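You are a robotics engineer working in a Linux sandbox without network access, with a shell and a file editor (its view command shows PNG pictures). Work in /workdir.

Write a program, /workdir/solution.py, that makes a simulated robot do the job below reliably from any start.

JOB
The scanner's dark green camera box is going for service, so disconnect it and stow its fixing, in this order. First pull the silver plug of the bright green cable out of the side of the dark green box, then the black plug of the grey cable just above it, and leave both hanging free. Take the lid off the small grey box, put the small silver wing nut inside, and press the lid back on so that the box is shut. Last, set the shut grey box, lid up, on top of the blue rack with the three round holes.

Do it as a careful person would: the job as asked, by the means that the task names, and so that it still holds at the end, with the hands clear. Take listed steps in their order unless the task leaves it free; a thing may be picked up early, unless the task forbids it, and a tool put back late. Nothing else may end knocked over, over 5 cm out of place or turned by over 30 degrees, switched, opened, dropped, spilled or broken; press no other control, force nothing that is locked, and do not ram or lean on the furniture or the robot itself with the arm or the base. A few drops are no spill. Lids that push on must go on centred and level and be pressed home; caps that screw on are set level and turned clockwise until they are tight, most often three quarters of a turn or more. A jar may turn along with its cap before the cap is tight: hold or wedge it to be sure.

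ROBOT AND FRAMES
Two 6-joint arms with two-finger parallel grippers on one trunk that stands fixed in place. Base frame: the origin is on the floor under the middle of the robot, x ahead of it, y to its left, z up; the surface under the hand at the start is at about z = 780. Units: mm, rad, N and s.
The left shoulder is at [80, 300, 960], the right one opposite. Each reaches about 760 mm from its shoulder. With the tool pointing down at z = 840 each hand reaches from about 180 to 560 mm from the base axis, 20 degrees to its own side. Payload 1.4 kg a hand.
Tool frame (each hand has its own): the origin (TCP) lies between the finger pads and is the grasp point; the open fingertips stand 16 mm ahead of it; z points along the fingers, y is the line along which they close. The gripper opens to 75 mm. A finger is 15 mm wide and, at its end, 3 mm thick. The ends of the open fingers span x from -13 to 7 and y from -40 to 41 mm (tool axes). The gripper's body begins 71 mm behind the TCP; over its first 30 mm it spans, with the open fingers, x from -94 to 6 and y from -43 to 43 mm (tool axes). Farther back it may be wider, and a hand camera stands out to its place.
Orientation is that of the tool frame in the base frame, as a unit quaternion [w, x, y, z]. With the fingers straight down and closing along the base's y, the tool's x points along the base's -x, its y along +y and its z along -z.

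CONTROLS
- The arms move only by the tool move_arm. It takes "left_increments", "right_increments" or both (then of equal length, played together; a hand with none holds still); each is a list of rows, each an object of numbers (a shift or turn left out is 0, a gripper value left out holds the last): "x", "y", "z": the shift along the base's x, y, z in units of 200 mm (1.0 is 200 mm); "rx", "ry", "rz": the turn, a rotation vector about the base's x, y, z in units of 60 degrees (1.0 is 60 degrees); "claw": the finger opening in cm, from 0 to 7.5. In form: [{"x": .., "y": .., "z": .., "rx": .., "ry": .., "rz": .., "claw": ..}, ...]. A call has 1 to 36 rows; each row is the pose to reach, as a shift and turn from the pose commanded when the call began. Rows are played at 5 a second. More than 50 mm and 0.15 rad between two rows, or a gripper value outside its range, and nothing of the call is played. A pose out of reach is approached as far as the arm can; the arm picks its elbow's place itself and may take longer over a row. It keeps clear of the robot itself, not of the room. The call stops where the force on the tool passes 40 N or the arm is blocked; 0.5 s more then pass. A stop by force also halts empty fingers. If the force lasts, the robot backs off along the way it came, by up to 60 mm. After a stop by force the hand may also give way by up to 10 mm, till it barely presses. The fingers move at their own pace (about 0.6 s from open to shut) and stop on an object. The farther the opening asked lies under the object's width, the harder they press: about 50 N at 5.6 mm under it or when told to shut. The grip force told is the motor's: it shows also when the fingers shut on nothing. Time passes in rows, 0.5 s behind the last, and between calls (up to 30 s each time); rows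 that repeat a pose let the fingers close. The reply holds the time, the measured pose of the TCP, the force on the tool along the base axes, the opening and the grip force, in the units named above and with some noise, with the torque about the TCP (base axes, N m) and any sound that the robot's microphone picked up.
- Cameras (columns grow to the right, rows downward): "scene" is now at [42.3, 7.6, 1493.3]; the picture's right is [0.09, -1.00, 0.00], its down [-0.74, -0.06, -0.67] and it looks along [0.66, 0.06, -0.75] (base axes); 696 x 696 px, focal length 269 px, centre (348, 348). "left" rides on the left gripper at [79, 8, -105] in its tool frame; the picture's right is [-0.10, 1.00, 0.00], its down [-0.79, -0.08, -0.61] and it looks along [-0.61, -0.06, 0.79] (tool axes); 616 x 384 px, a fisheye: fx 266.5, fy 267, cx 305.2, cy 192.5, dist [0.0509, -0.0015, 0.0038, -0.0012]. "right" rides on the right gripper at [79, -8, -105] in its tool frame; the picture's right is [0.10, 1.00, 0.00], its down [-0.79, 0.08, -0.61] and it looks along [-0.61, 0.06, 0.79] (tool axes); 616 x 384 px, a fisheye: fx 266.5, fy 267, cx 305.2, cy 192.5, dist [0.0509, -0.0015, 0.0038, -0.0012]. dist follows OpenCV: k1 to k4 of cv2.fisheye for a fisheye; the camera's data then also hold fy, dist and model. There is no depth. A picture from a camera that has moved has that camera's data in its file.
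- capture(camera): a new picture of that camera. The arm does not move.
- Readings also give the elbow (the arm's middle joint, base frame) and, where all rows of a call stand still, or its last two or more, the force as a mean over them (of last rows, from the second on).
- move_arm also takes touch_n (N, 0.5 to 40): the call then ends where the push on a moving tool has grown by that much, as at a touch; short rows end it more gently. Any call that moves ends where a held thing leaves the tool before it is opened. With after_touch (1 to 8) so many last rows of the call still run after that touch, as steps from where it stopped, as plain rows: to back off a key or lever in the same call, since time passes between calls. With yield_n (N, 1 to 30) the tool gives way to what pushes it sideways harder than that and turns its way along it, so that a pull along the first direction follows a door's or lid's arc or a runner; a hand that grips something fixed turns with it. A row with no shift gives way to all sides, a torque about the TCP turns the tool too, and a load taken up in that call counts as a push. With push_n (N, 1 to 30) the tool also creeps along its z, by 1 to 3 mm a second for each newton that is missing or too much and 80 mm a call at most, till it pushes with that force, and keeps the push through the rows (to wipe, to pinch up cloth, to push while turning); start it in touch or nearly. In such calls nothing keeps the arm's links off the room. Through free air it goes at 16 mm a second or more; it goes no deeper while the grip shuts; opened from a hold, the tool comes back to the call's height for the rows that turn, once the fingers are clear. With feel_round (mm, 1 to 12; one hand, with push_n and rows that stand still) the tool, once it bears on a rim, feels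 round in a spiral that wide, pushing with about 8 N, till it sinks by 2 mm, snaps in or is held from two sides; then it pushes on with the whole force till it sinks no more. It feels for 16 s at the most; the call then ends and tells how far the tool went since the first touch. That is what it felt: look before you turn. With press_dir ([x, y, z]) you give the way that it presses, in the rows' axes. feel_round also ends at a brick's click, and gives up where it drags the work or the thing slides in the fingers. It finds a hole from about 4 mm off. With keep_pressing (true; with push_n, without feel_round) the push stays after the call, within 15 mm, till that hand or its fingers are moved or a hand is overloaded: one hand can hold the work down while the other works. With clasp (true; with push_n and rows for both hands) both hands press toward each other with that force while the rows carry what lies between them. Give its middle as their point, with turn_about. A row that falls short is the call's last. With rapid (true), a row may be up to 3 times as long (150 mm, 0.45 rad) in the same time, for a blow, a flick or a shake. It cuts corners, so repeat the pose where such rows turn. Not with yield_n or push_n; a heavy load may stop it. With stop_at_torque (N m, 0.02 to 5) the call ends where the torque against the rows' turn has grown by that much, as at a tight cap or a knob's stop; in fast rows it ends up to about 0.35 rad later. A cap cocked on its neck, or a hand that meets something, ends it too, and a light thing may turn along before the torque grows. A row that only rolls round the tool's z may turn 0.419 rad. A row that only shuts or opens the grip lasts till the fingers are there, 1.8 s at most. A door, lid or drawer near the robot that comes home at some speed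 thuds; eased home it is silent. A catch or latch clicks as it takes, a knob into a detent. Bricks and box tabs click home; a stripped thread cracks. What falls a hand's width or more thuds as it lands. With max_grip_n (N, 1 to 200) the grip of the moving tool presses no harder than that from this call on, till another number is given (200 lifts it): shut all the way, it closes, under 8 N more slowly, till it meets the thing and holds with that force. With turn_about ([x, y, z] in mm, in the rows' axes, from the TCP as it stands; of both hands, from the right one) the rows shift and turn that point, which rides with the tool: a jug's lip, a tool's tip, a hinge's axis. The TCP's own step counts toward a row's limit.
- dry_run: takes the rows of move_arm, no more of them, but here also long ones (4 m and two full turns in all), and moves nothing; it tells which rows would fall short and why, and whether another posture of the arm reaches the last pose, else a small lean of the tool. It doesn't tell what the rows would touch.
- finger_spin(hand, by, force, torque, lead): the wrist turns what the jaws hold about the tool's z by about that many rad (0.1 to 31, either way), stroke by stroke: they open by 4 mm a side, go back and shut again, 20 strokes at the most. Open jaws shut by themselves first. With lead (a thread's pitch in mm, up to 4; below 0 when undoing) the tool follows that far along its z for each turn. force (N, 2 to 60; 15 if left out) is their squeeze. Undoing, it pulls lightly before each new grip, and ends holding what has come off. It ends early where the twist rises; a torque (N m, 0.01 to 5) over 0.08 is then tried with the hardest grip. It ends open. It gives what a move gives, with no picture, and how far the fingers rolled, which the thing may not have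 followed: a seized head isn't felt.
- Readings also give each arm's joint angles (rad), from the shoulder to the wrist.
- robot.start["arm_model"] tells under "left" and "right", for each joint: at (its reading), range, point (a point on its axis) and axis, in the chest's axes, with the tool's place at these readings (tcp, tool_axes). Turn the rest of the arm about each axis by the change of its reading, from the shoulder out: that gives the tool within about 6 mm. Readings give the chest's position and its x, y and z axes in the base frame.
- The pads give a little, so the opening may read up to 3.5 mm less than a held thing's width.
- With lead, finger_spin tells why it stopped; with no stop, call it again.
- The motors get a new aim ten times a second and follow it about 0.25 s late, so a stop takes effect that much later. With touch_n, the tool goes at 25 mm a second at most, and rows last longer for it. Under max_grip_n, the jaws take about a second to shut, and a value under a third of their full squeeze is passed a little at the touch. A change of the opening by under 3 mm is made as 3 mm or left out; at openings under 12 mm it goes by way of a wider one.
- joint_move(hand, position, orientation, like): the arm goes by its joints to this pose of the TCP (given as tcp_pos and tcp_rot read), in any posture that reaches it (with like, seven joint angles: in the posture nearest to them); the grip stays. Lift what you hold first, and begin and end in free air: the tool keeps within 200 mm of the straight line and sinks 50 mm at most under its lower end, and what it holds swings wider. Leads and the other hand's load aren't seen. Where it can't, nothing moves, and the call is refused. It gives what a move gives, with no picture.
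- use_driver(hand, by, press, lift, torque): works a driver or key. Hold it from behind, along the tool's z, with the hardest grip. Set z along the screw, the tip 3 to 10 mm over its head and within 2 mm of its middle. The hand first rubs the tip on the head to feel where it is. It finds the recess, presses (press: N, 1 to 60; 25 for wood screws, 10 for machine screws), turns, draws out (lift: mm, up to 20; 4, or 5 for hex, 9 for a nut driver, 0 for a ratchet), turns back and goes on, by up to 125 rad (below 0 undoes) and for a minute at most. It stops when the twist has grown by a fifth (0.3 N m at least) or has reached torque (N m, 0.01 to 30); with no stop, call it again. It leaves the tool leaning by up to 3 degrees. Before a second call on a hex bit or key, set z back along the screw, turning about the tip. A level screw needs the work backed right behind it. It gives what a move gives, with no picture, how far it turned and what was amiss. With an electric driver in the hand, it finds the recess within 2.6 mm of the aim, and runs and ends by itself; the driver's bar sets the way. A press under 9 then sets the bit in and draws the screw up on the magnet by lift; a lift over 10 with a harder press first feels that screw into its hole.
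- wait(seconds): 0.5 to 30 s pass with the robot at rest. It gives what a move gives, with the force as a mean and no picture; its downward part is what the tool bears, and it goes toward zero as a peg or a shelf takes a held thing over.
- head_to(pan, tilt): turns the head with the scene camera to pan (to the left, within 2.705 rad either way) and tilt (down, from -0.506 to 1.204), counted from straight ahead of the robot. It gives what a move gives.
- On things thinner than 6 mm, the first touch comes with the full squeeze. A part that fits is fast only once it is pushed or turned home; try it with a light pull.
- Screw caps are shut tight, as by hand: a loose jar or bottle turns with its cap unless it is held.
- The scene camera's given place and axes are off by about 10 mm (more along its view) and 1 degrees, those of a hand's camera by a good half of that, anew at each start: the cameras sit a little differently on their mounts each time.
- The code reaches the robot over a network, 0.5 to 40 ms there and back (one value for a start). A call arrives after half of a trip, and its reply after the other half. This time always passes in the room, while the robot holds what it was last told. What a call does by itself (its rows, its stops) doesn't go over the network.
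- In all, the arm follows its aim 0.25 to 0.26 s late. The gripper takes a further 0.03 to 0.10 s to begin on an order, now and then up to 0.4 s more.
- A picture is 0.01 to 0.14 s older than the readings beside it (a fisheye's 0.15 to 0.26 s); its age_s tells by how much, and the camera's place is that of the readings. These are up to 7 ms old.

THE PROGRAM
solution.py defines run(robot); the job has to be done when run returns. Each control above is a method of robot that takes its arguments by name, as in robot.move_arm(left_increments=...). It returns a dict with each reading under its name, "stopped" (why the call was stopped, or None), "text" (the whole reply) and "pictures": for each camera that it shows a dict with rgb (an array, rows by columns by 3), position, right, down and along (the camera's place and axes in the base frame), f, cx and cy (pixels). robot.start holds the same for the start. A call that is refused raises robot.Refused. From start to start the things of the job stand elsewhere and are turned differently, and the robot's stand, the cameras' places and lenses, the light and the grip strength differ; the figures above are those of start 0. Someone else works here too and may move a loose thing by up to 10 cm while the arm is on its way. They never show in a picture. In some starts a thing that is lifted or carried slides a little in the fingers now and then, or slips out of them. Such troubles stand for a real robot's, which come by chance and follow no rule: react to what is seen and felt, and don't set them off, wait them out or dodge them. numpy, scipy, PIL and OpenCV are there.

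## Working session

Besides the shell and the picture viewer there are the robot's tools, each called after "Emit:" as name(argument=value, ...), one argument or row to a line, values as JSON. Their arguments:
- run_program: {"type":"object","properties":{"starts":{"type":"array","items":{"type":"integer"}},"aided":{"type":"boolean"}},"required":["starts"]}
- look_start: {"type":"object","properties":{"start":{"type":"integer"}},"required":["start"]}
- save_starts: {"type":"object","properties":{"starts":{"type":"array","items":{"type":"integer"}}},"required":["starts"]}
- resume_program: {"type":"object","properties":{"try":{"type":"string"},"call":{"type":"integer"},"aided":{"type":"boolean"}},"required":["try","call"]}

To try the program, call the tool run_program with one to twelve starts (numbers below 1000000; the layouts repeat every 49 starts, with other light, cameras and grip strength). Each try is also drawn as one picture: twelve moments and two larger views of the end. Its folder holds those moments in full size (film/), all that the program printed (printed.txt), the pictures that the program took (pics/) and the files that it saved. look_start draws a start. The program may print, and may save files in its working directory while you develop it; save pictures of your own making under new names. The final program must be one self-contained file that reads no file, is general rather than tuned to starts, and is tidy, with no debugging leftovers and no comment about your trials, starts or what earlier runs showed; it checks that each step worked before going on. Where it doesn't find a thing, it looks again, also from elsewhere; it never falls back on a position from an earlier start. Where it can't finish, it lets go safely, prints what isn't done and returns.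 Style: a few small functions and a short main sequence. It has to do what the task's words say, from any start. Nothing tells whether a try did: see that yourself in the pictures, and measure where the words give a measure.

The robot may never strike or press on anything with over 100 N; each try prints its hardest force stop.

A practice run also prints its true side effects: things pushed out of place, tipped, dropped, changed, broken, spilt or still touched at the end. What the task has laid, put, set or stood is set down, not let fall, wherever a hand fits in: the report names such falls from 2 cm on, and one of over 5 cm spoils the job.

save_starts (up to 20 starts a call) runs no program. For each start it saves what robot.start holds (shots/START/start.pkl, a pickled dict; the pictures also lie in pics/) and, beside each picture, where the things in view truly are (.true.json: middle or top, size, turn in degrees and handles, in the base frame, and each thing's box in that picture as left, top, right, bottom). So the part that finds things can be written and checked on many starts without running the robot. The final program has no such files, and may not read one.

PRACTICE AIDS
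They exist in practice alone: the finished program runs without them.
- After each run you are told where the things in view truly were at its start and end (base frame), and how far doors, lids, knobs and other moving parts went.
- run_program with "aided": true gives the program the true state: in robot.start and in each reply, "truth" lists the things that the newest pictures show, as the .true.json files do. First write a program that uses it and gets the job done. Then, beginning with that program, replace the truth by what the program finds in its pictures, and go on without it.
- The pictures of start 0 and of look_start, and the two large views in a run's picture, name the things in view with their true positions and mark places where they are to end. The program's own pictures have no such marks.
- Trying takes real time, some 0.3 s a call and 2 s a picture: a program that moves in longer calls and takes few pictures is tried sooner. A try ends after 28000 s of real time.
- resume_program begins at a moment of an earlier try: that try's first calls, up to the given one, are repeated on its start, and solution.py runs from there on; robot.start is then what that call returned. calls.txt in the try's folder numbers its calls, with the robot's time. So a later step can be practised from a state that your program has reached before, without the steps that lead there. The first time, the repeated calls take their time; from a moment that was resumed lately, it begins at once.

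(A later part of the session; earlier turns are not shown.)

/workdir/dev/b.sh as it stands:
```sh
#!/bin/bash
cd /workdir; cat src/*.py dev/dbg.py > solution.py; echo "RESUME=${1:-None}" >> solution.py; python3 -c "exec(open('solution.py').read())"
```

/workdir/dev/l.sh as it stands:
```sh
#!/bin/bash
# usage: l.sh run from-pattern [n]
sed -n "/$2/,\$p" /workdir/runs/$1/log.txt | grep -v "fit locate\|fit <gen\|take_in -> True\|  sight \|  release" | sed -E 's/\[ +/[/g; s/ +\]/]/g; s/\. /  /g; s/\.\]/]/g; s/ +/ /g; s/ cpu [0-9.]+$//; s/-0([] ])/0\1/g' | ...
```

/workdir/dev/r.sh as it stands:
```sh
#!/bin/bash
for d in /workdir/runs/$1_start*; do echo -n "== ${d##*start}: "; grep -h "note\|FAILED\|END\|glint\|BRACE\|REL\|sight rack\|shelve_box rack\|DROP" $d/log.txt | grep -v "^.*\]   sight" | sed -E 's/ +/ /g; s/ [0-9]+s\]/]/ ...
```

Emit:
run_program(
  starts=[54,58,103,152,109,69,83,62],
  aided=true,
)

```text
start 54: the program ran to its end; ended at 389 s after 266 calls; force stops 0; side effects: none; picture: runs/062_start54/film.png
truly, at the start (base frame, mm): data plug middle [700.0, 276.0, 1226.0], turned -120.0 degrees; trigger plug middle [709.0, 281.0, 1268.0], turned -120.0 degrees; parts box middle [550.0, 0.0, 802.0], turned -90.0 degrees; wing nut middle [631.0, 70.0, 790.0], turned -169.0 degrees; blue component rack middle [831.0, -197.0, 830.0], turned 125.0 degrees; parts box lid middle [550.0, 450.0, 835.0], turned -90.0 degrees; parts box middle [550.0, 450.0, 802.0], turned -90.0 degrees; parts box lid middle [550.0, 0.0, 835.0], turned -90.0 degrees
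truly, at the end (base frame, mm): data plug middle [703.0, 295.0, 1177.0], turned -129.0 degrees; trigger plug middle [706.0, 307.0, 1222.0], turned -133.0 degrees; parts box middle [766.0, -165.0, 848.0], turned -167.0 degrees; blue component rack middle [831.0, -197.0, 830.0], turned 124.0 degrees
truly, parts that move: camera box data socket slides from 0 (shut) to 0 (open) mm: -0 at the start, -0 to -0 on the way, 0 at the end; camera box trigger socket slides from 0 (shut) to 0 (open) mm: 0 at the start, 0 to 0 on the way, 0 at the end
The job is done.

start 58: the program ran to its end; ended at 500 s after 291 calls; force stops 0; side effects: none; picture: runs/062_start58/film.png
truly, at the start (base frame, mm): data plug middle [550.0, 226.0, 1226.0], turned -120.0 degrees; trigger plug middle [559.0, 231.0, 1268.0], turned -120.0 degrees; parts box middle [439.0, -50.0, 802.0], turned -90.0 degrees; wing nut middle [432.0, 56.0, 790.0], turned 63.0 degrees; blue component rack middle [739.0, -214.0, 830.0], turned -92.0 degrees; parts box lid middle [439.0, 400.0, 835.0], turned -90.0 degrees; parts box middle [439.0, 400.0, 802.0], turned -90.0 degrees; parts box lid middle [439.0, -50.0, 835.0], turned -90.0 degrees; black scanner lead middle [662.0, 447.0, 937.0]; black link cable middle [607.0, 389.0, 1161.0]; spray can button middle [555.0, 615.0, 927.0], slid to -0.0 (shut 0.0, open 4.0); matting spray can middle [555.0, 615.0, 848.0], turned -90.0 degrees; green data cable middle [554.0, 291.0, 1241.0]; camera box data socket middle [579.0, 209.0, 1226.0], slid to -0.0 (shut 0.0, open 0.0); grey trigger cable middle [554.0, 282.0, 1270.0]; camera box trigger socket middle [587.0, 215.0, 1268.0], slid to 0.0 (shut 0.0, open 0.0)
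truly, at the end (base frame, mm): data plug middle [553.0, 245.0, 1178.0], turned -129.0 degrees; trigger plug middle [558.0, 255.0, 1229.0], turned -125.0 degrees; parts box middle [722.0, -271.0, 848.0], turned -93.0 degrees; blue component rack middle [739.0, -214.0, 830.0], turned -92.0 degrees; parts box lid middle [439.0, 400.0, 835.0], turned -90.0 degrees; parts box middle [439.0, 400.0, 802.0], turned -90.0 degrees
truly, parts that move: spray can button slides from 0 (shut) to 4 (open) mm: -0 at the start, -0 to -0 on the way, -0 at the end; camera box data socket slides from 0 (shut) to 0 (open) mm: -0 at the start, -0 to -0 on the way, 0 at the end; camera box trigger socket slides from 0 (shut) to 0 (open) mm: 0 at the start, 0 to 0 on the way, 0 at the end; turning ring rack turns from 0 (shut) to 180 (open) degrees: -0 at the start, -0 to -0 on the way, -0 at the end
Could not put the wing nut in the box: the wing nut is not where it was seen
The job is done.

start 103: the program ran to its end; ended at 438 s after 307 calls; force stops 0; side effects: none; picture: runs/062_start103/film.png
truly, at the start (base frame, mm): data plug middle [700.0, 276.0, 1226.0], turned -120.0 degrees; trigger plug middle [709.0, 281.0, 1268.0], turned -120.0 degrees; parts box middle [550.0, 0.0, 802.0], turned -90.0 degrees; blue component rack middle [831.0, -197.0, 830.0], turned 125.0 degrees; parts box lid middle [550.0, 450.0, 835.0], turned -90.0 degrees; parts box middle [550.0, 450.0, 802.0], turned -90.0 degrees; parts box lid middle [550.0, 0.0, 835.0], turned -90.0 degrees
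truly, at the end (base frame, mm): data plug middle [703.0, 295.0, 1178.0], turned -129.0 degrees; trigger plug middle [705.0, 305.0, 1225.0], turned -132.0 degrees; parts box middle [769.0, -168.0, 848.0], turned -76.0 degrees; wing nut middle [768.0, -171.0, 840.0], turned 103.0 degrees; blue component rack middle [831.0, -197.0, 830.0], turned 125.0 degrees
truly, parts that move: camera box data socket slides from 0 (shut) to 0 (open) mm: -0 at the start, -0 to -0 on the way, 0 at the end; camera box trigger socket slides from 0 (shut) to 0 (open) mm: 0 at the start, 0 to 0 on the way, 0 at the end
Could not take the lid off the box: a move ended early: stopped in row 1 (left hand): the held thing left the tool; the commanded pose is now the measured one
Could not let go: a move ended early: stopped in row 1 (left hand): the held thing left the tool; the commanded pose is now the measured one
The job is done.

start 152: the program ran to its end; ended at 392 s after 277 calls; force stops 0; side effects: none; picture: runs/062_start152/film.png
truly, at the start (base frame, mm): data plug middle [700.0, 276.0, 1226.0], turned -120.0 degrees; trigger plug middle [709.0, 281.0, 1268.0], turned -120.0 degrees; parts box middle [550.0, 0.0, 802.0], turned -90.0 degrees; wing nut middle [631.0, 70.0, 790.0], turned -169.0 degrees; blue component rack middle [831.0, -197.0, 830.0], turned 125.0 degrees; parts box lid middle [550.0, 450.0, 835.0], turned -90.0 degrees; parts box middle [550.0, 450.0, 802.0], turned -90.0 degrees; parts box lid middle [550.0, 0.0, 835.0], turned -90.0 degrees
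truly, at the end (base frame, mm): data plug middle [702.0, 295.0, 1178.0], turned -129.0 degrees; trigger plug middle [705.0, 304.0, 1224.0], turned -132.0 degrees; parts box middle [783.0, -158.0, 848.0], turned -74.0 degrees; wing nut middle [784.0, -155.0, 840.0], turned 121.0 degrees; blue component rack middle [831.0, -197.0, 830.0], turned 124.0 degrees
truly, parts that move: camera box data socket slides from 0 (shut) to 0 (open) mm: -0 at the start, -0 to -0 on the way, 0 at the end; camera box trigger socket slides from 0 (shut) to 0 (open) mm: 0 at the start, 0 to 0 on the way, 0 at the end
The job is done.

start 109: the program ran to its end; ended at 413 s after 308 calls; force stops 0; side effects: none; picture: runs/062_start109/film.png
truly, at the start (base frame, mm): data plug middle [650.0, 276.0, 1226.0], turned -120.0 degrees; trigger plug middle [659.0, 281.0, 1268.0], turned -120.0 degrees; parts box middle [460.0, 81.0, 802.0], turned -90.0 degrees; wing nut middle [558.0, 258.0, 790.0], turned -45.0 degrees; blue component rack middle [743.0, -9.0, 830.0], turned 135.0 degrees; parts box lid middle [460.0, 81.0, 835.0], turned -90.0 degrees; parts box lid middle [460.0, 531.0, 835.0], turned -90.0 degrees; parts box middle [460.0, 531.0, 802.0], turned -90.0 degrees; black scanner lead middle [762.0, 497.0, 937.0]; black link cable middle [707.0, 439.0, 1161.0]; green data cable middle [654.0, 341.0, 1241.0]; camera box data socket middle [679.0, 259.0, 1226.0], slid to -0.0 (shut 0.0, open 0.0); spray can button middle [655.0, 665.0, 927.0], slid to -0.0 (shut 0.0, open 4.0)
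truly, at the end (base frame, mm): data plug middle [653.0, 295.0, 1178.0], turned -129.0 degrees; trigger plug middle [656.0, 299.0, 1233.0], turned -125.0 degrees; parts box middle [687.0, 26.0, 848.0], turned -146.0 degrees; blue component rack middle [743.0, -9.0, 830.0], turned 135.0 degrees; parts box lid middle [460.0, 531.0, 835.0], turned -90.0 degrees
truly, parts that move: camera box data socket slides from 0 (shut) to 0 (open) mm: -0 at the start, -0 to -0 on the way, 0 at the end; spray can button slides from 0 (shut) to 4 (open) mm: -0 at the start, -0 to -0 on the way, -0 at the end; camera box trigger socket slides from 0 (shut) to 0 (open) mm: 0 at the start, 0 to 0 on the way, 0 at the end
The job is done.

start 69: the program ran to its end; ended at 441 s after 300 calls; force stops 0; side effects: none; picture: runs/062_start69/film.png
truly, at the start (base frame, mm): data plug middle [650.0, 226.0, 1226.0], turned -120.0 degrees; trigger plug middle [659.0, 231.0, 1268.0], turned -120.0 degrees; parts box middle [460.0, -183.0, 802.0], turned -90.0 degrees; wing nut middle [383.0, -77.0, 790.0], turned -152.0 degrees; blue component rack middle [580.0, -332.0, 830.0], turned -3.0 degrees; parts box lid middle [460.0, 267.0, 835.0], turned -90.0 degrees; parts box middle [460.0, 267.0, 802.0], turned -90.0 degrees; parts box lid middle [460.0, -183.0, 835.0], turned -90.0 degrees; black scanner lead middle [762.0, 447.0, 937.0]; spray can button middle [655.0, 615.0, 927.0], slid to -0.0 (shut 0.0, open 4.0); matting spray can middle [655.0, 615.0, 848.0], turned -90.0 degrees; black link cable middle [707.0, 389.0, 1161.0]; green data cable middle [654.0, 291.0, 1241.0]; camera box data socket middle [679.0, 209.0, 1226.0], slid to -0.0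 (shut 0.0, open 0.0)
truly, at the end (base frame, mm): data plug middle [652.0, 245.0, 1178.0], turned -129.0 degrees; trigger plug middle [655.0, 250.0, 1233.0], turned -126.0 degrees; parts box middle [519.0, -329.0, 848.0], turned -93.0 degrees; wing nut middle [523.0, -329.0, 840.0], turned 177.0 degrees; blue component rack middle [580.0, -332.0, 830.0], turned -4.0 degrees; gauge block middle [420.0, 770.0, 794.0], turned -85.0 degrees
truly, parts that move: spray can button slides from 0 (shut) to 4 (open) mm: -0 at the start, -0 to -0 on the way, -0 at the end; camera box data socket slides from 0 (shut) to 0 (open) mm: -0 at the start, -0 to -0 on the way, 0 at the end; camera box trigger socket slides from 0 (shut) to 0 (open) mm: 0 at the start, 0 to 0 on the way, 0 at the end
The job is done.

start 83: the program ran to its end; ended at 433 s after 282 calls; force stops 0; side effects: none; picture: runs/062_start83/film.png
truly, at the start (base frame, mm): data plug middle [600.0, 226.0, 1226.0], turned -120.0 degrees; trigger plug middle [609.0, 231.0, 1268.0], turned -120.0 degrees; parts box middle [410.0, -80.0, 802.0], turned -90.0 degrees; wing nut middle [479.0, 134.0, 790.0], turned 164.0 degrees; blue component rack middle [565.0, -302.0, 830.0], turned 23.0 degrees; parts box lid middle [410.0, 370.0, 835.0], turned -90.0 degrees; parts box middle [410.0, 370.0, 802.0], turned -90.0 degrees; parts box lid middle [410.0, -80.0, 835.0], turned -90.0 degrees; black scanner lead middle [712.0, 447.0, 937.0]; spray can button middle [605.0, 615.0, 927.0], slid to -0.0 (shut 0.0, open 4.0); matting spray can middle [605.0, 615.0, 848.0], turned -90.0 degrees; black link cable middle [657.0, 389.0, 1161.0]; green data cable middle [604.0, 291.0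, 1241.0]; camera box data socket middle [629.0, 209.0, 1226.0], slid to -0.0 (shut 0.0, open 0.0); grey trigger cable middle [604.0, 282.0, 1270.0]
truly, at the end (base frame, mm): data plug middle [603.0, 245.0, 1178.0], turned -128.0 degrees; trigger plug middle [605.0, 252.0, 1233.0], turned -124.0 degrees; parts box middle [512.0, -329.0, 848.0], turned -78.0 degrees; wing nut middle [516.0, -331.0, 840.0], turned 103.0 degrees; blue component rack middle [565.0, -302.0, 830.0], turned 23.0 degrees; gauge block middle [370.0, 770.0, 794.0], turned -85.0 degrees; gauge block middle [370.0, 835.0, 791.0], turned -89.0 degrees; parts box lid middle [410.0, 370.0, 835.0], turned -90.0 degrees; gauge block tray middle [370.0, 835.0, 784.0], turned -90.0 degrees
truly, parts that move: spray can button slides from 0 (shut) to 4 (open) mm: -0 at the start, -0 to -0 on the way, -0 at the end; camera box data socket slides from 0 (shut) to 0 (open) mm: -0 at the start, -0 to -0 on the way, 0 at the end; camera box trigger socket slides from 0 (shut) to 0 (open) mm: 0 at the start, 0 to 0 on the way, 0 at the end
The job is done.

start 62: the program ran to its end; ended at 478 s after 296 calls; force stops 0; side effects: none; picture: runs/062_start62/film.png
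truly, at the start (base frame, mm): data plug middle [655.0, -335.0, 1226.0], turned -165.0 degrees; trigger plug middle [665.0, -338.0, 1268.0], turned -165.0 degrees; parts box middle [366.0, -436.0, 802.0], turned -135.0 degrees; wing nut middle [477.0, -320.0, 790.0], turned -57.0 degrees; blue component rack middle [511.0, -663.0, 830.0], turned 47.0 degrees; parts box lid middle [366.0, -436.0, 835.0], turned -135.0 degrees; parts box lid middle [684.0, -118.0, 835.0], turned -135.0 degrees; parts box middle [684.0, -118.0, 802.0], turned -135.0 degrees; camera box data socket middle [663.0, -368.0, 1226.0], slid to -0.0 (shut 0.0, open 0.0)
truly, at the end (base frame, mm): data plug middle [670.0, -323.0, 1178.0], turned -174.0 degrees; trigger plug middle [681.0, -318.0, 1232.0], turned -169.0 degrees; parts box middle [552.0, -625.0, 848.0], turned -111.0 degrees; wing nut middle [548.0, -626.0, 840.0], turned -44.0 degrees; blue component rack middle [511.0, -663.0, 830.0], turned 47.0 degrees
truly, parts that move: camera box data socket slides from 0 (shut) to 0 (open) mm: -0 at the start, -0 to -0 on the way, 0 at the end; camera box trigger socket slides from 0 (shut) to 0 (open) mm: 0 at the start, 0 to 0 on the way, 0 at the end; spray can button slides from 0 (shut) to 4 (open) mm: -0 at the start, -0 to -0 on the way, -0 at the end; turning ring rack turns from 0 (shut) to 180 (open) degrees: -0 at the start, -0 to -0 on the way, -0 at the end
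The job is done.
```

```bash
cd /workdir; dev/r.sh 062; for s in 54 58 103 152 109 69 83 62; do echo "== $s"; dev/l.sh 062_start$s "STEP set the box" 70 | grep "cheapest\|set_down" | cut -c1-170; done; dev/l.sh 062_start103 "STEP take the lid" 26 | cut -c1-220; dev/l.sh 061_start60 "STEP take the lid" 16 | cut -c1-220
```

```text
== 103: pop pop [63] note  1 (left hand): the held thing left the tool None [] [63] F ' 1 (left hand): the held thing left the tool' [64] note  1 (left hand): the held thing left the tool None [] [64] F ' 1 (left hand): the held thing left the tool' pop B6 g0.16  g0.70  [1 1 1] snap rack 0.73 [-4 9 -2] [307] END cpu 76 
== 109: pop pop pop B5 g0.13  g0.57  [2 0 1] snap rack 0.67 [-13 3 10] [308] END cpu 52 
== 152: pop pop pop B5 g0.12  g0.58  [ 1 0 1] snap rack 0.68 [-5 2 -4] [277] END cpu 56 
== 54: pop pop pop B6 g0.16  g0.66  [0 0 1] snap rack 0.73 [-7 0 1] [266] END cpu 72 
== 58: pop pop pop B4 g0.11  [125] F 'the wing nut is not where it was seen' g0.08  g0.67  [ 0 -1 0] snap rack 0.58 [-21 6 0] [291] END cpu 159 
== 62: pop pop pop B7 g0.08  g0.11  g0.77  [ 1 -1 0] snap rack 0.68 [ -1 -20 3] [296] END cpu 122 
== 69: pop pop pop B5 g0.11  g0.64  [-1 0 0] snap rack 0.76 [-2 -1 -4] [300] END cpu 89 
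== 83: pop pop pop B1 g0.12  g0.56  [ 0 0 -1] snap rack 0.76 [ 7 -8 -3] [282] END cpu 96 
== 54
[215 303s] cheapest -> (right, 180, 64, [788.3 -154.8 871] [0 0 -165.8])
[256 367s] set_down right [788.3 -154.8 871] [0 0 -165.8] -> | now [783.4 -156.3 891.7] [-179.7 65.3 -165.5] w 9.0 
== 58
[238 410s] cheapest -> (right, 90, 56, [750.6 -305.4 871] [0 0 -92.4]) 
[278 467s] set_down right [750.6 -305.4 871] [0 0 -92.4] -> | now [747.4 -304.3 890.6] [-179.8 57.7 178] w 49.1 
== 103
[256 365s] cheapest -> (right, 90, 64, [788.1 -167.8 871] [0 0 -76.9])
[297 420s] set_down right [788.1 -167.8 871] [0 0 -76.9] -> | now [781.9 -169.6 890.6] [-179.6 64.5 -167] w 48.9 
== 152
[223 309s] cheapest -> (right, 90, 64, [797.9 -169 871] [7 0 -76.5])
[267 371s] set_down right [797.9 -169 871] [7 0 -76.5] -> | now [790.5 -170.5 895.7] [-178.9 72.7 -165.4] w 48.9 
== 109
[225 291s] cheapest -> [450 25 825] [0 0 -125.2] 
[225 291s] cheapest -> (left, 270, 20, [450 25 825] [0 0 54.8]) 
[249 326s] set_down left [450 25 825] [0 0 54.8] -> | now [449.4 25.6 848] [179.9 20.5 144.8] w 49.0 
[258 338s] cheapest -> (right, 0, 64, [702.1 43.6 871] [0 0 33.5]) 
[298 394s] set_down right [702.1 43.6 871] [0 0 33.5] -> | now [695.8 42 889.9] [179.4 64.8 -146.8] w 9.0 
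== 69
[219 328s] cheapest -> [450 -50 825] [0 0 -57.4] 
[219 328s] cheapest -> (right, 90, 30, [450 -50 825] [0 0 -57.4]) 
[246 362s] set_down right [450 -50 825] [0 0 -57.4] -> | now [448.7 -50.2 845.8] [-179.9 30.6 -146.9] w 48.9 
[255 374s] cheapest -> (right, 90, 20, [531.2 -335.2 871] [0 0 -93]) 
[290 424s] set_down right [531.2 -335.2 871] [0 0 -93] -> | now [529.2 -335.5 896.3] [179.1 20.6 176.7] w 48.9 
== 83
[205 311s] cheapest -> [375 125 825] [0 0 -36.6] 
[205 311s] cheapest -> (right, 90, 30, [375 125 825] [0 0 -36.6]) 
[227 344s] set_down right [375 125 825] [0 0 -36.6] -> | now [373.4 123 849.1] [-179.8 30.8 -126.4] w 48.9 
[236 357s] cheapest -> (right, 90, 30, [496.2 -320.5 871] [0 0 -76.9]) 
[272 417s] set_down right [496.2 -320.5 871] [0 0 -76.9] -> | now [493.2 -323.6 894.8] [-179.8 30.8 -166.9] w 48.9 
== 62
[218 351s] cheapest -> [475 -400 825] [0 0 -103.6] 
[218 351s] cheapest -> (right, 90, 20, [475 -400 825] [0 0 -103.6]) 
[238 385s] set_down right [475 -400 825] [0 0 -103.6] -> | now [472.9 -400.7 847.5] [-179.2 20.4 166.4] w 49.0 
[247 397s] cheapest -> (right, 90, 40, [542.8 -606.3 871] [0 0 -111.9]) 
[286 459s] set_down right [542.8 -606.3 871] [0 0 -111.9] -> | now [539 -606 892.5] [-179.1 40.7 158.3] w 49.0 
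[37 53s] STEP take the lid off the box
[45 68s] cheapest -> (left, 270, 40, [500 75 825] [0 0 -139.6])
[53 82s] TRUE nut [631, 70, 790] -169.0 0 | lid [550, 450, 835] -90.0 0
[53 82s] fit sight box q=0.92 [-29.2 0 -2] [0.8 1.9 0.7] at [548 4 823] -91
[57 84s] fit sight box q=0.88 [0 -0.8 1.1] [0.7 -0.1 0.4] at [578 3 826] -91
[61 89s] close_on left box [9.1 1 19.7] [140 0 -89.9] (44, 54) -> | now [573.3 3.4 846.2] [-180 40.6 178.5] w 48.9 
[63 92s] note stopped in row 1 (left hand): the held thing left the tool; the commanded pose is now the measured one None []
[63 92s] FAILED Failed('a move ended early: stopped in row 1 (left hand): the held thing left the tool; the commanded pose is now the measured one') ['open_box', 'stands_
[63 92s] STEP let go
[64 92s] note stopped in row 1 (left hand): the held thing left the tool; the commanded pose is now the measured one None []
[64 92s] FAILED Failed('a move ended early: stopped in row 1 (left hand): the held thing left the tool; the commanded pose is now the measured one') ['let_go', 'grip', 'p
[64 92s] STEP let go
[72 104s] STEP take the lid off the box
[75 106s] TRUE box [546, -3, 802] -87.0 0
[75 106s] cheapest -> (right, 90, 40, [500 -75 825] [0 0 -40.4])
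[83 120s] TRUE lid [546, -3, 835] -87.0 0
[83 120s] fit sight box q=0.91 [-2.3 -1.8 5.6] [-0.1 0 2.2] at [572 -1 831] -86
[87 123s] fit sight box q=0.89 [1.4 -1.5 -0.3] [0 -0.2 -0.4] at [575 0 825] -89
[92 129s] close_on right box [9 -0.5 18.5] [140 0.2 -90] (44, 54) -> | now [569.5 2 844.3] [179.6 40.1 -178.4] w 48.9 
[96 132s] TRUE box [546, -4, 834] -87.0 1 | lid [546, -3, 867] -87.0 1
[96 132s] fit look_past_lid lid q=0.92 [0.2 0.8 0.3] [0 0.2 -0.1] at [574 3 858] -88
[96 132s] fit stands_open openbox q=0.48 [16.7 -6.9 2.3] [0 0 0.2] at [591 -6 827] -88
[96 132s] stands_open right -> False | now [568.5 2.2 877.4] [-179.7 39.6 -177.8] w 48.9 
[102 140s] set_down right [500 -75 825] [0 0 -40.4] -> | now [498.5 -77.7 842.7] [-179.9 40.7 -130.2] w 48.9 
[110 152s] TRUE box [473, -80, 805] -40.0 1 | lid [473, -80, 838] -40.0 1
[110 152s] fit sight box q=0.80 [5 -3.3 -7.9] [0.5 0.2 0.8] at [506 -77 816] -40
[33 47s] STEP take the lid off the box
[41 62s] TRUE lid [460, 531, 835] -90.0 0
[41 62s] cheapest -> (left, 270, 20, [425 150 825] [0 0 -129])
[49 75s] fit sight box q=0.86 [-8.3 7.9 -3.9] [3.5 3.7 -0.8] at [459 93 821] -90
[52 77s] fit sight box q=0.80 [-0.7 -1.3 0.4] [0.1 -0.2 -0.3] at [467 84 825] -90
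[55 81s] close_on left box [5.1 -0.2 20.9] [159.8 0.1 -89.8] (44, 54) -> | now [464.9 85.7 845] [179.9 20.1 -179.2] w 49.1 
[57 83s] note stopped in row 1 (left hand): the held thing left the tool; the commanded pose is now the measured one None []
[57 83s] FAILED Failed('a move ended early: stopped in row 1 (left hand): the held thing left the tool; the commanded pose is now the measured one') ['open_box', 'stands_
[57 83s] STEP let go
[65 95s] STEP take the lid off the box
[68 97s] TRUE box [454, 84, 802] -90.0 0
[68 97s] cheapest -> (left, 90, 20, [425 150 825] [0 0 -129])
[75 109s] TRUE lid [454, 84, 835] -90.0 0
[75 109s] fit sight box q=0.84 [-7.8 9.3 -3.6] [3.4 3.7 -0.3] at [454 97 821] -90
[78 112s] fit sight box q=0.80 [0.6 -0.5 -0.1] [0.1 -0.3 0.1] at [462 87 825] -89
[82 116s] close_on left box [6.2 0 21.3] [159.5 -0.2 -89.9] (44, 54) -> | now [460.5 87.5 847.2] [-179.7 20.6 -179.4] w 48.8 
```

```bash
cd /workdir; rm -rf dev/src_v7; cp -r src dev/src_v7; dev/b.sh; awk 'length>120' src/*.py
```

```text
(no output)
```

Emit:
run_program(
  starts=[65,66,67,70,71,72,74,75,77,78,79,82],
  aided=true,
)

```text
start 65: the program ran to its end; ended at 471 s after 287 calls; force stops 0; side effects: none; picture: runs/063_start65/film.png
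truly, at the start (base frame, mm): data plug middle [650.0, 276.0, 1226.0], turned -120.0 degrees; trigger plug middle [659.0, 281.0, 1268.0], turned -120.0 degrees; parts box middle [460.0, -136.0, 802.0], turned -90.0 degrees; wing nut middle [518.0, -110.0, 790.0], turned 90.0 degrees; blue component rack middle [717.0, -244.0, 830.0], turned 74.0 degrees; parts box lid middle [460.0, 314.0, 835.0], turned -90.0 degrees; parts box middle [460.0, 314.0, 802.0], turned -90.0 degrees; parts box lid middle [460.0, -136.0, 835.0], turned -90.0 degrees; black scanner lead middle [762.0, 497.0, 937.0]; black link cable middle [707.0, 439.0, 1161.0]; green data cable middle [654.0, 341.0, 1241.0]; camera box data socket middle [679.0, 259.0, 1226.0], slid to -0.0 (shut 0.0, open 0.0)
truly, at the end (base frame, mm): data plug middle [653.0, 295.0, 1178.0], turned -128.0 degrees; trigger plug middle [655.0, 299.0, 1232.0], turned -127.0 degrees; parts box middle [694.0, -302.0, 848.0], turned -177.0 degrees; blue component rack middle [717.0, -244.0, 830.0], turned 74.0 degrees
truly, parts that move: camera box data socket slides from 0 (shut) to 0 (open) mm: -0 at the start, -0 to -0 on the way, 0 at the end; camera box trigger socket slides from 0 (shut) to 0 (open) mm: 0 at the start, 0 to 0 on the way, 0 at the end; spray can button slides from 0 (shut) to 4 (open) mm: -0 at the start, -0 to -0 on the way, -0 at the end
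The job is done.

start 66: the program ran to its end; ended at 447 s after 271 calls; force stops 0; side effects: none; picture: runs/063_start66/film.png
truly, at the start (base frame, mm): data plug middle [650.0, 176.0, 1226.0], turned -120.0 degrees; trigger plug middle [659.0, 181.0, 1268.0], turned -120.0 degrees; parts box middle [499.0, -100.0, 802.0], turned -90.0 degrees; wing nut middle [458.0, 69.0, 790.0], turned 92.0 degrees; blue component rack middle [656.0, -324.0, 830.0], turned -16.0 degrees; parts box lid middle [499.0, 350.0, 835.0], turned -90.0 degrees; parts box middle [499.0, 350.0, 802.0], turned -90.0 degrees; parts box lid middle [499.0, -100.0, 835.0], turned -90.0 degrees; spray can button middle [655.0, 565.0, 927.0], slid to -0.0 (shut 0.0, open 4.0); matting spray can middle [655.0, 565.0, 848.0], turned -90.0 degrees; black scanner lead middle [762.0, 397.0, 937.0]; black link cable middle [707.0, 339.0, 1161.0]; gauge block middle [420.0, 720.0, 794.0], turned -85.0 degrees; green data cable middle [654.0, 241.0, 1241.0]
truly, at the end (base frame, mm): data plug middle [653.0, 195.0, 1178.0], turned -128.0 degrees; trigger plug middle [655.0, 199.0, 1232.0], turned -126.0 degrees; parts box middle [601.0, -306.0, 848.0], turned -95.0 degrees; wing nut middle [605.0, -315.0, 840.0], turned 87.0 degrees; blue component rack middle [656.0, -324.0, 830.0], turned -16.0 degrees
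truly, parts that move: spray can button slides from 0 (shut) to 4 (open) mm: -0 at the start, -0 to -0 on the way, -0 at the end; camera box data socket slides from 0 (shut) to 0 (open) mm: -0 at the start, -0 to -0 on the way, 0 at the end; camera box trigger socket slides from 0 (shut) to 0 (open) mm: 0 at the start, 0 to 0 on the way, 0 at the end
The job is done.

start 67: the program ran to its end; ended at 414 s after 264 calls; force stops 0; side effects: none; picture: runs/063_start67/film.png
truly, at the start (base frame, mm): data plug middle [650.0, 276.0, 1226.0], turned -120.0 degrees; trigger plug middle [659.0, 281.0, 1268.0], turned -120.0 degrees; parts box middle [460.0, -137.0, 802.0], turned -90.0 degrees; wing nut middle [479.0, -23.0, 790.0], turned -46.0 degrees; blue component rack middle [759.0, -278.0, 830.0], turned -23.0 degrees; parts box lid middle [460.0, 313.0, 835.0], turned -90.0 degrees; parts box middle [460.0, 313.0, 802.0], turned -90.0 degrees; parts box lid middle [460.0, -137.0, 835.0], turned -90.0 degrees; black scanner lead middle [762.0, 497.0, 937.0]; black link cable middle [707.0, 439.0, 1161.0]; green data cable middle [654.0, 341.0, 1241.0]; camera box data socket middle [679.0, 259.0, 1226.0], slid to -0.0 (shut 0.0, open 0.0)
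truly, at the end (base frame, mm): data plug middle [653.0, 295.0, 1178.0], turned -128.0 degrees; trigger plug middle [656.0, 300.0, 1233.0], turned -124.0 degrees; parts box middle [706.0, -253.0, 848.0], turned -63.0 degrees; wing nut middle [703.0, -254.0, 840.0], turned 29.0 degrees; blue component rack middle [759.0, -278.0, 830.0], turned -23.0 degrees
truly, parts that move: camera box data socket slides from 0 (shut) to 0 (open) mm: -0 at the start, -0 to -0 on the way, 0 at the end; camera box trigger socket slides from 0 (shut) to 0 (open) mm: 0 at the start, 0 to 0 on the way, 0 at the end
The job is done.

start 70: the program ran to its end; ended at 451 s after 272 calls; force stops 0; side effects: none; picture: runs/063_start70/film.png
truly, at the start (base frame, mm): data plug middle [650.0, 276.0, 1226.0], turned -120.0 degrees; trigger plug middle [659.0, 281.0, 1268.0], turned -120.0 degrees; parts box middle [460.0, -151.0, 802.0], turned -90.0 degrees; wing nut middle [504.0, -5.0, 790.0], turned -150.0 degrees; blue component rack middle [662.0, -191.0, 830.0], turned -93.0 degrees; parts box lid middle [460.0, 299.0, 835.0], turned -90.0 degrees; parts box middle [460.0, 299.0, 802.0], turned -90.0 degrees; parts box lid middle [460.0, -151.0, 835.0], turned -90.0 degrees; black scanner lead middle [762.0, 497.0, 937.0]; black link cable middle [707.0, 439.0, 1161.0]; green data cable middle [654.0, 341.0, 1241.0]; camera box data socket middle [679.0, 259.0, 1226.0], slid to -0.0 (shut 0.0, open 0.0)
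truly, at the end (base frame, mm): data plug middle [653.0, 295.0, 1178.0], turned -128.0 degrees; trigger plug middle [658.0, 301.0, 1231.0], turned -124.0 degrees; parts box middle [660.0, -256.0, 848.0], turned -73.0 degrees; wing nut middle [658.0, -254.0, 840.0], turned -163.0 degrees; blue component rack middle [662.0, -191.0, 830.0], turned -93.0 degrees
truly, parts that move: camera box data socket slides from 0 (shut) to 0 (open) mm: -0 at the start, -0 to -0 on the way, 0 at the end; camera box trigger socket slides from 0 (shut) to 0 (open) mm: 0 at the start, 0 to 0 on the way, 0 at the end
The job is done.

start 71: the program ran to its end; ended at 338 s after 250 calls; force stops 0; side effects: none; picture: runs/063_start71/film.png
truly, at the start (base frame, mm): data plug middle [600.0, 226.0, 1226.0], turned -120.0 degrees; trigger plug middle [609.0, 231.0, 1268.0], turned -120.0 degrees; parts box middle [348.0, -50.0, 802.0], turned -90.0 degrees; wing nut middle [436.0, 153.0, 790.0], turned -160.0 degrees; blue component rack middle [667.0, -91.0, 830.0], turned 147.0 degrees; parts box lid middle [348.0, 400.0, 835.0], turned -90.0 degrees; parts box middle [348.0, 400.0, 802.0], turned -90.0 degrees; parts box lid middle [348.0, -50.0, 835.0], turned -90.0 degrees; black scanner lead middle [712.0, 447.0, 937.0]; spray can button middle [605.0, 615.0, 927.0], slid to -0.0 (shut 0.0, open 4.0); matting spray can middle [605.0, 615.0, 848.0], turned -90.0 degrees; black link cable middle [657.0, 389.0, 1161.0]; green data cable middle [604.0, 291.0, 1241.0]; camera box data socket middle [629.0, 209.0, 1226.0], slid to -0.0 (shut 0.0, open 0.0); grey trigger cable middle [604.0, 282.0, 1270.0]
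truly, at the end (base frame, mm): data plug middle [603.0, 245.0, 1178.0], turned -128.0 degrees; trigger plug middle [606.0, 253.0, 1234.0], turned -124.0 degrees; parts box middle [621.0, -54.0, 848.0], turned -73.0 degrees; wing nut middle [627.0, -61.0, 840.0], turned 105.0 degrees; blue component rack middle [667.0, -91.0, 830.0], turned 147.0 degrees; parts box lid middle [348.0, 400.0, 835.0], turned -90.0 degrees; parts box middle [348.0, 400.0, 802.0], turned -90.0 degrees; gauge block middle [370.0, 770.0, 794.0], turned -85.0 degrees; gauge block middle [370.0, 835.0, 791.0], turned -89.0 degrees; gauge block tray middle [370.0, 835.0, 784.0], turned -90.0 degrees
truly, parts that move: spray can button slides from 0 (shut) to 4 (open) mm: -0 at the start, -0 to -0 on the way, -0 at the end; camera box data socket slides from 0 (shut) to 0 (open) mm: -0 at the start, -0 to -0 on the way, 0 at the end; camera box trigger socket slides from 0 (shut) to 0 (open) mm: 0 at the start, 0 to 0 on the way, 0 at the end
The job is done.

start 72: the program ran to its end; ended at 362 s after 270 calls; force stops 0; side effects: none; picture: runs/063_start72/film.png
truly, at the start (base frame, mm): data plug middle [600.0, 226.0, 1226.0], turned -120.0 degrees; trigger plug middle [609.0, 231.0, 1268.0], turned -120.0 degrees; parts box middle [495.0, -50.0, 802.0], turned -90.0 degrees; wing nut middle [425.0, 24.0, 790.0], turned -55.0 degrees; blue component rack middle [708.0, -67.0, 830.0], turned 107.0 degrees; parts box lid middle [495.0, 400.0, 835.0], turned -90.0 degrees; parts box middle [495.0, 400.0, 802.0], turned -90.0 degrees; parts box lid middle [495.0, -50.0, 835.0], turned -90.0 degrees; black scanner lead middle [712.0, 447.0, 937.0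]; matting spray can middle [605.0, 615.0, 848.0], turned -90.0 degrees; spray can button middle [605.0, 615.0, 927.0], slid to -0.0 (shut 0.0, open 4.0); black link cable middle [657.0, 389.0, 1161.0]; green data cable middle [604.0, 291.0, 1241.0]; camera box data socket middle [629.0, 209.0, 1226.0], slid to -0.0 (shut 0.0, open 0.0); grey trigger cable middle [604.0, 282.0, 1270.0]
truly, at the end (base frame, mm): data plug middle [603.0, 245.0, 1178.0], turned -128.0 degrees; trigger plug middle [607.0, 252.0, 1232.0], turned -124.0 degrees; parts box middle [717.0, -118.0, 848.0], turned -75.0 degrees; blue component rack middle [708.0, -67.0, 830.0], turned 107.0 degrees; gauge block middle [370.0, 770.0, 794.0], turned -85.0 degrees; gauge block tray middle [370.0, 835.0, 784.0], turned -90.0 degrees
truly, parts that move: spray can button slides from 0 (shut) to 4 (open) mm: -0 at the start, -0 to -0 on the way, -0 at the end; camera box data socket slides from 0 (shut) to 0 (open) mm: -0 at the start, -0 to -0 on the way, 0 at the end; camera box trigger socket slides from 0 (shut) to 0 (open) mm: 0 at the start, 0 to 0 on the way, 0 at the end; turning ring rack turns from 0 (shut) to 180 (open) degrees: -0 at the start, -0 to -0 on the way, -0 at the end
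The job is done.

start 74: the program ran to its end; ended at 377 s after 276 calls; force stops 0; side effects: none; picture: runs/063_start74/film.png
truly, at the start (base frame, mm): data plug middle [700.0, 226.0, 1226.0], turned -120.0 degrees; trigger plug middle [709.0, 231.0, 1268.0], turned -120.0 degrees; parts box middle [476.0, -50.0, 802.0], turned -90.0 degrees; wing nut middle [472.0, 77.0, 790.0], turned 3.0 degrees; blue component rack middle [689.0, -47.0, 830.0], turned 113.0 degrees; parts box lid middle [476.0, 400.0, 835.0], turned -90.0 degrees; parts box middle [476.0, 400.0, 802.0], turned -90.0 degrees; parts box lid middle [476.0, -50.0, 835.0], turned -90.0 degrees; black scanner lead middle [812.0, 447.0, 937.0]; spray can button middle [705.0, 615.0, 927.0], slid to -0.0 (shut 0.0, open 4.0); matting spray can middle [705.0, 615.0, 848.0], turned -90.0 degrees
truly, at the end (base frame, mm): data plug middle [703.0, 245.0, 1178.0], turned -129.0 degrees; trigger plug middle [702.0, 251.0, 1224.0], turned -135.0 degrees; parts box middle [719.0, -100.0, 848.0], turned -75.0 degrees; wing nut middle [711.0, -103.0, 840.0], turned 5.0 degrees; blue component rack middle [689.0, -47.0, 830.0], turned 113.0 degrees
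truly, parts that move: spray can button slides from 0 (shut) to 4 (open) mm: -0 at the start, -0 to -0 on the way, -0 at the end; camera box data socket slides from 0 (shut) to 0 (open) mm: -0 at the start, -0 to -0 on the way, 0 at the end; camera box trigger socket slides from 0 (shut) to 0 (open) mm: 0 at the start, 0 to 0 on the way, 0 at the end
The job is done.

start 75: the program ran to its end; ended at 486 s after 332 calls; force stops 0; side effects: none; picture: runs/063_start75/film.png
truly, at the start (base frame, mm): data plug middle [650.0, 226.0, 1226.0], turned -120.0 degrees; trigger plug middle [659.0, 231.0, 1268.0], turned -120.0 degrees; parts box middle [460.0, 55.0, 802.0], turned -90.0 degrees; wing nut middle [494.0, 146.0, 790.0], turned 166.0 degrees; blue component rack middle [732.0, -121.0, 830.0], turned -67.0 degrees; parts box lid middle [460.0, 505.0, 835.0], turned -90.0 degrees; parts box middle [460.0, 505.0, 802.0], turned -90.0 degrees; parts box lid middle [460.0, 55.0, 835.0], turned -90.0 degrees; black scanner lead middle [762.0, 447.0, 937.0]; spray can button middle [655.0, 615.0, 927.0], slid to -0.0 (shut 0.0, open 4.0); matting spray can middle [655.0, 615.0, 848.0], turned -90.0 degrees; black link cable middle [707.0, 389.0, 1161.0]; green data cable middle [654.0, 291.0, 1241.0]; camera box data socket middle [679.0, 209.0, 1226.0], slid to -0.0 (shut 0.0, open 0.0)
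truly, at the end (base frame, mm): data plug middle [653.0, 245.0, 1178.0], turned -128.0 degrees; trigger plug middle [655.0, 248.0, 1232.0], turned -126.0 degrees; parts box middle [698.0, -66.0, 848.0], turned -66.0 degrees; wing nut middle [700.0, -69.0, 840.0], turned 110.0 degrees; blue component rack middle [732.0, -121.0, 830.0], turned -67.0 degrees; parts box lid middle [460.0, 505.0, 835.0], turned -90.0 degrees; gauge block middle [420.0, 770.0, 794.0], turned -85.0 degrees; parts box middle [460.0, 505.0, 802.0], turned -90.0 degrees
truly, parts that move: spray can button slides from 0 (shut) to 4 (open) mm: -0 at the start, -0 to -0 on the way, -0 at the end; camera box data socket slides from 0 (shut) to 0 (open) mm: -0 at the start, -0 to -0 on the way, 0 at the end; camera box trigger socket slides from 0 (shut) to 0 (open) mm: 0 at the start, 0 to 0 on the way, 0 at the end
Could not put the wing nut in the box: the wing nut is not where it was seen
Could not set the box on the rack: a move ended early: stopped in row 1 (right hand): the held thing left the tool; the commanded pose is now the measured one
The job is done.

start 77: the program ran to its end; ended at 384 s after 263 calls; force stops 0; side effects: none; picture: runs/063_start77/film.png
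truly, at the start (base frame, mm): data plug middle [650.0, 276.0, 1226.0], turned -120.0 degrees; trigger plug middle [659.0, 281.0, 1268.0], turned -120.0 degrees; parts box middle [488.0, 0.0, 802.0], turned -90.0 degrees; wing nut middle [519.0, 135.0, 790.0], turned -16.0 degrees; blue component rack middle [733.0, -139.0, 830.0], turned -106.0 degrees; parts box lid middle [488.0, 450.0, 835.0], turned -90.0 degrees; parts box middle [488.0, 450.0, 802.0], turned -90.0 degrees; parts box lid middle [488.0, 0.0, 835.0], turned -90.0 degrees; black scanner lead middle [762.0, 497.0, 937.0]; black link cable middle [707.0, 439.0, 1161.0]; green data cable middle [654.0, 341.0, 1241.0]; camera box data socket middle [679.0, 259.0, 1226.0], slid to -0.0 (shut 0.0, open 0.0)
truly, at the end (base frame, mm): data plug middle [653.0, 295.0, 1178.0], turned -129.0 degrees; trigger plug middle [657.0, 300.0, 1231.0], turned -125.0 degrees; parts box middle [712.0, -200.0, 848.0], turned -76.0 degrees; wing nut middle [714.0, -202.0, 840.0], turned -77.0 degrees; blue component rack middle [733.0, -139.0, 830.0], turned -105.0 degrees
truly, parts that move: camera box data socket slides from 0 (shut) to 0 (open) mm: -0 at the start, -0 to -0 on the way, 0 at the end; camera box trigger socket slides from 0 (shut) to 0 (open) mm: 0 at the start, 0 to 0 on the way, 0 at the end
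The job is done.

start 78: the program ran to its end; ended at 342 s after 250 calls; force stops 0; side effects: none; picture: runs/063_start78/film.png
truly, at the start (base frame, mm): data plug middle [335.0, 655.0, 1226.0], turned -75.0 degrees; trigger plug middle [338.0, 665.0, 1268.0], turned -75.0 degrees; parts box middle [419.0, 348.0, 802.0], turned -45.0 degrees; wing nut middle [296.0, 419.0, 790.0], turned -110.0 degrees; blue component rack middle [735.0, 352.0, 830.0], turned 42.0 degrees; parts box lid middle [419.0, 348.0, 835.0], turned -45.0 degrees
truly, at the end (base frame, mm): data plug middle [323.0, 670.0, 1178.0], turned -84.0 degrees; trigger plug middle [321.0, 678.0, 1232.0], turned -80.0 degrees; parts box middle [695.0, 309.0, 848.0], turned -98.0 degrees; blue component rack middle [735.0, 352.0, 830.0], turned 42.0 degrees
truly, parts that move: camera box data socket slides from 0 (shut) to 0 (open) mm: -0 at the start, -0 to -0 on the way, 0 at the end; camera box trigger socket slides from 0 (shut) to 0 (open) mm: 0 at the start, 0 to 0 on the way, 0 at the end; spray can button slides from 0 (shut) to 4 (open) mm: -0 at the start, -0 to -0 on the way, -0 at the end
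The job is done.

start 79: the program ran to its end; ended at 840 s after 249 calls; force stops 0; side effects: grey box is still touched; picture: runs/063_start79/film.png
truly, at the start (base frame, mm): data plug middle [650.0, 226.0, 1226.0], turned -120.0 degrees; trigger plug middle [659.0, 231.0, 1268.0], turned -120.0 degrees; parts box middle [460.0, 72.0, 802.0], turned -90.0 degrees; wing nut middle [409.0, 160.0, 790.0], turned 158.0 degrees; blue component rack middle [716.0, -156.0, 830.0], turned -119.0 degrees; parts box lid middle [460.0, 522.0, 835.0], turned -90.0 degrees; parts box lid middle [460.0, 72.0, 835.0], turned -90.0 degrees; parts box middle [460.0, 522.0, 802.0], turned -90.0 degrees; black scanner lead middle [762.0, 447.0, 937.0]; spray can button middle [655.0, 615.0, 927.0], slid to -0.0 (shut 0.0, open 4.0); matting spray can middle [655.0, 615.0, 848.0], turned -90.0 degrees; black link cable middle [707.0, 389.0, 1161.0]; green data cable middle [654.0, 291.0, 1241.0]
truly, at the end (base frame, mm): data plug middle [653.0, 245.0, 1178.0], turned -128.0 degrees; trigger plug middle [655.0, 250.0, 1233.0], turned -125.0 degrees; parts box middle [99.0, -581.0, 964.0], turned -94.0 degrees; wing nut middle [98.0, -576.0, 956.0], turned -11.0 degrees; blue component rack middle [716.0, -156.0, 830.0], turned -119.0 degrees; parts box lid middle [460.0, 522.0, 835.0], turned -90.0 degrees; parts box middle [460.0, 522.0, 802.0], turned -90.0 degrees
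truly, parts that move: spray can button slides from 0 (shut) to 4 (open) mm: -0 at the start, -0 to -0 on the way, -0 at the end; camera box data socket slides from 0 (shut) to 0 (open) mm: -0 at the start, -0 to -0 on the way, 0 at the end; camera box trigger socket slides from 0 (shut) to 0 (open) mm: 0 at the start, 0 to 0 on the way, 0 at the end
Could not put the wing nut in the box: the wing nut is not in the box
Could not put the wing nut in the box: the wing nut is not to be seen
Could not put the wing nut in the box: the wing nut is not to be seen
Could not put the wing nut in the box: the wing nut is not to be seen
Could not put the wing nut in the box: the wing nut is not to be seen
Not done: put the wing nut in the box; press the lid on; set the box on the rack

start 82: the program ran to its end; ended at 366 s after 264 calls; force stops 0; side effects: none; picture: runs/063_start82/film.png
truly, at the start (base frame, mm): data plug middle [700.0, 226.0, 1226.0], turned -120.0 degrees; trigger plug middle [709.0, 231.0, 1268.0], turned -120.0 degrees; parts box middle [510.0, 22.0, 802.0], turned -90.0 degrees; wing nut middle [426.0, 230.0, 790.0], turned 151.0 degrees; blue component rack middle [776.0, -206.0, 830.0], turned 171.0 degrees; parts box lid middle [510.0, 472.0, 835.0], turned -90.0 degrees; parts box middle [510.0, 472.0, 802.0], turned -90.0 degrees; parts box lid middle [510.0, 22.0, 835.0], turned -90.0 degrees; black scanner lead middle [812.0, 447.0, 937.0]; spray can button middle [705.0, 615.0, 927.0], slid to -0.0 (shut 0.0, open 4.0); matting spray can middle [705.0, 615.0, 848.0], turned -90.0 degrees
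truly, at the end (base frame, mm): data plug middle [703.0, 245.0, 1178.0], turned -128.0 degrees; trigger plug middle [705.0, 247.0, 1233.0], turned -127.0 degrees; parts box middle [716.0, -209.0, 848.0], turned -149.0 degrees; blue component rack middle [776.0, -206.0, 830.0], turned 171.0 degrees
truly, parts that move: spray can button slides from 0 (shut) to 4 (open) mm: -0 at the start, -0 to -0 on the way, -0 at the end; camera box data socket slides from 0 (shut) to 0 (open) mm: -0 at the start, -0 to -0 on the way, 0 at the end; camera box trigger socket slides from 0 (shut) to 0 (open) mm: 0 at the start, 0 to 0 on the way, 0 at the end
The job is done.
```

```bash
cd /workdir; dev/l.sh 063_start79 "STEP put the wing" 26 | cut -c1-200; awk '$1>=128 && $1<=150' runs/063_start79/moves.txt | cut -d' ' -f1-3,10- | cut -c1-100
```

```text
[102 157s] STEP put the wing nut in the box
[114 183s] TRUE lid [458, -369, 790] -101.0 0
[114 183s] fit sight openbox q=0.91 [-1.2 5.6 0.6] [-0.8 1 0.9] at [451 -154 826] -48
[114 183s] glint [452.2 -159.9 825] [0 0 -49] -> 0.09 
[120 190s] nut s=0.59 [1 -2 0] at [435 153 780] 164
[120 190s] find_nut 40 -> [435.3 152.9 780] [0 0 164] 
[120 190s] cheapest 25 -> ([0 6.5 17.1] [180 33 90], [452.2 -159.9 782] [0 0 41]) 
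[125 194s] nut s=1.45 [-2 2 0] at [433 155 780] 96
[125 194s] find_nut 20 -> [433.3 154.9 780] [0 0 96] 
[131 202s] close_on right wing nut [3.8 0 17.9] [-147 0 90] (1, 42) -> | now [433.5 150 801.5] [-179.7 33.7 -105.9] w 36.1 
[137 212s] set_down right [452.2 -159.9 782] [0 0 41] -> | now [450.3 -153.7 801.1] [179.3 33.3 130.8] w 36.1 
[147 235s] TRUE box [96, -592, 997] -85.0 4 | nut [95, -583, 989] 0.0 4
[147 235s] FAILED Failed('the wing nut is not in the box') ['stow_nut']
[147 235s] STEP let go
[148 265s] STEP put the wing nut in the box
[152 267s] TRUE box [95, -591, 994] -85.0 5 | nut [94, -582, 986] 0.0 5
[156 296s] TRUE box [95, -590, 992] -85.0 6 | nut [94, -581, 984] 0.0 6
[159 325s] TRUE box [95, -590, 990] -85.0 6 | nut [94, -580, 982] -1.0 6
[163 358s] TRUE box [94, -589, 988] -85.0 7 | nut [94, -580, 980] -1.0 7
[165 362s] take_in -> False
[169 392s] TRUE box [324, -170, 985] 23.0 8
[172 397s] take_in -> False
[172 397s] FAILED Failed('the wing nut is not to be seen') ['stow_nut', '<genexpr>', 'carry_nut', 'seek_nut']
[172 397s] STEP let go
[173 407s] STEP put the wing nut in the box
[177 410s] TRUE box [95, -588, 983] -88.0 9
128 r 2 | 410 168 808 | F 4 4 1 w 51.9 move _mv reach
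129 r 2 | 409 169 808 | F 8 9 -1 w 51.9 move _mv reach
130 r 6 | 411 169 804 | F -1 -2 4 w 51.9 move _mv lower
131 r 1 | 411 171 804 | F -2 -2 3 w 36.1 grip close_on g
132 r 5 | 410 169 824 | F 6 8 -2 w 36.1 move _mv lift
133 r 3 | 410 169 869 | F 0 0 -2 w 36.1 move _mv travel
134 r 18 | 417 -138 868 | F -4 -1 -1 w 36.1 move _mv travel
135 r 3 | 421 -136 825 | F 0 1 2 w 36.1 move _mv reach
136 r 2 | 421 -136 811 | F -1 0 2 w 36.1 move _mv reach
137 r 4 | 424 -135 802 | F 0 2 5 w 36.1 move _mv lower
138 r 1 | 424 -135 803 | F -2 -1 4 w 36.1 move _mv release
139 r 1 | 424 -135 803 | F 0 0 4 w 38.0 grip release g
140 r 4 | 413 -123 826 | F 0 0 -3 w 38.2 move _mv release
141 r 4 | 412 -124 865 | F 0 0 -2 w 38.2 move _mv release
142 r 11 | 321 -172 996 | F 0 -1 -4 w 38.4 move _mv fold
143 r 16 | 86 -590 1003 | F 1 -4 3 w 38.4 move _mv fold
144 r 1 | 86 -590 1003 | F 0 0 0 w 38.6 grip park surfaces
148 r 1 | 85 -589 1003 | F 0 0 0 w 40.9 grip park let_go
149 r 1 | 85 -589 1003 | F 0 -2 -1 w 40.9 grip park surfaces
```

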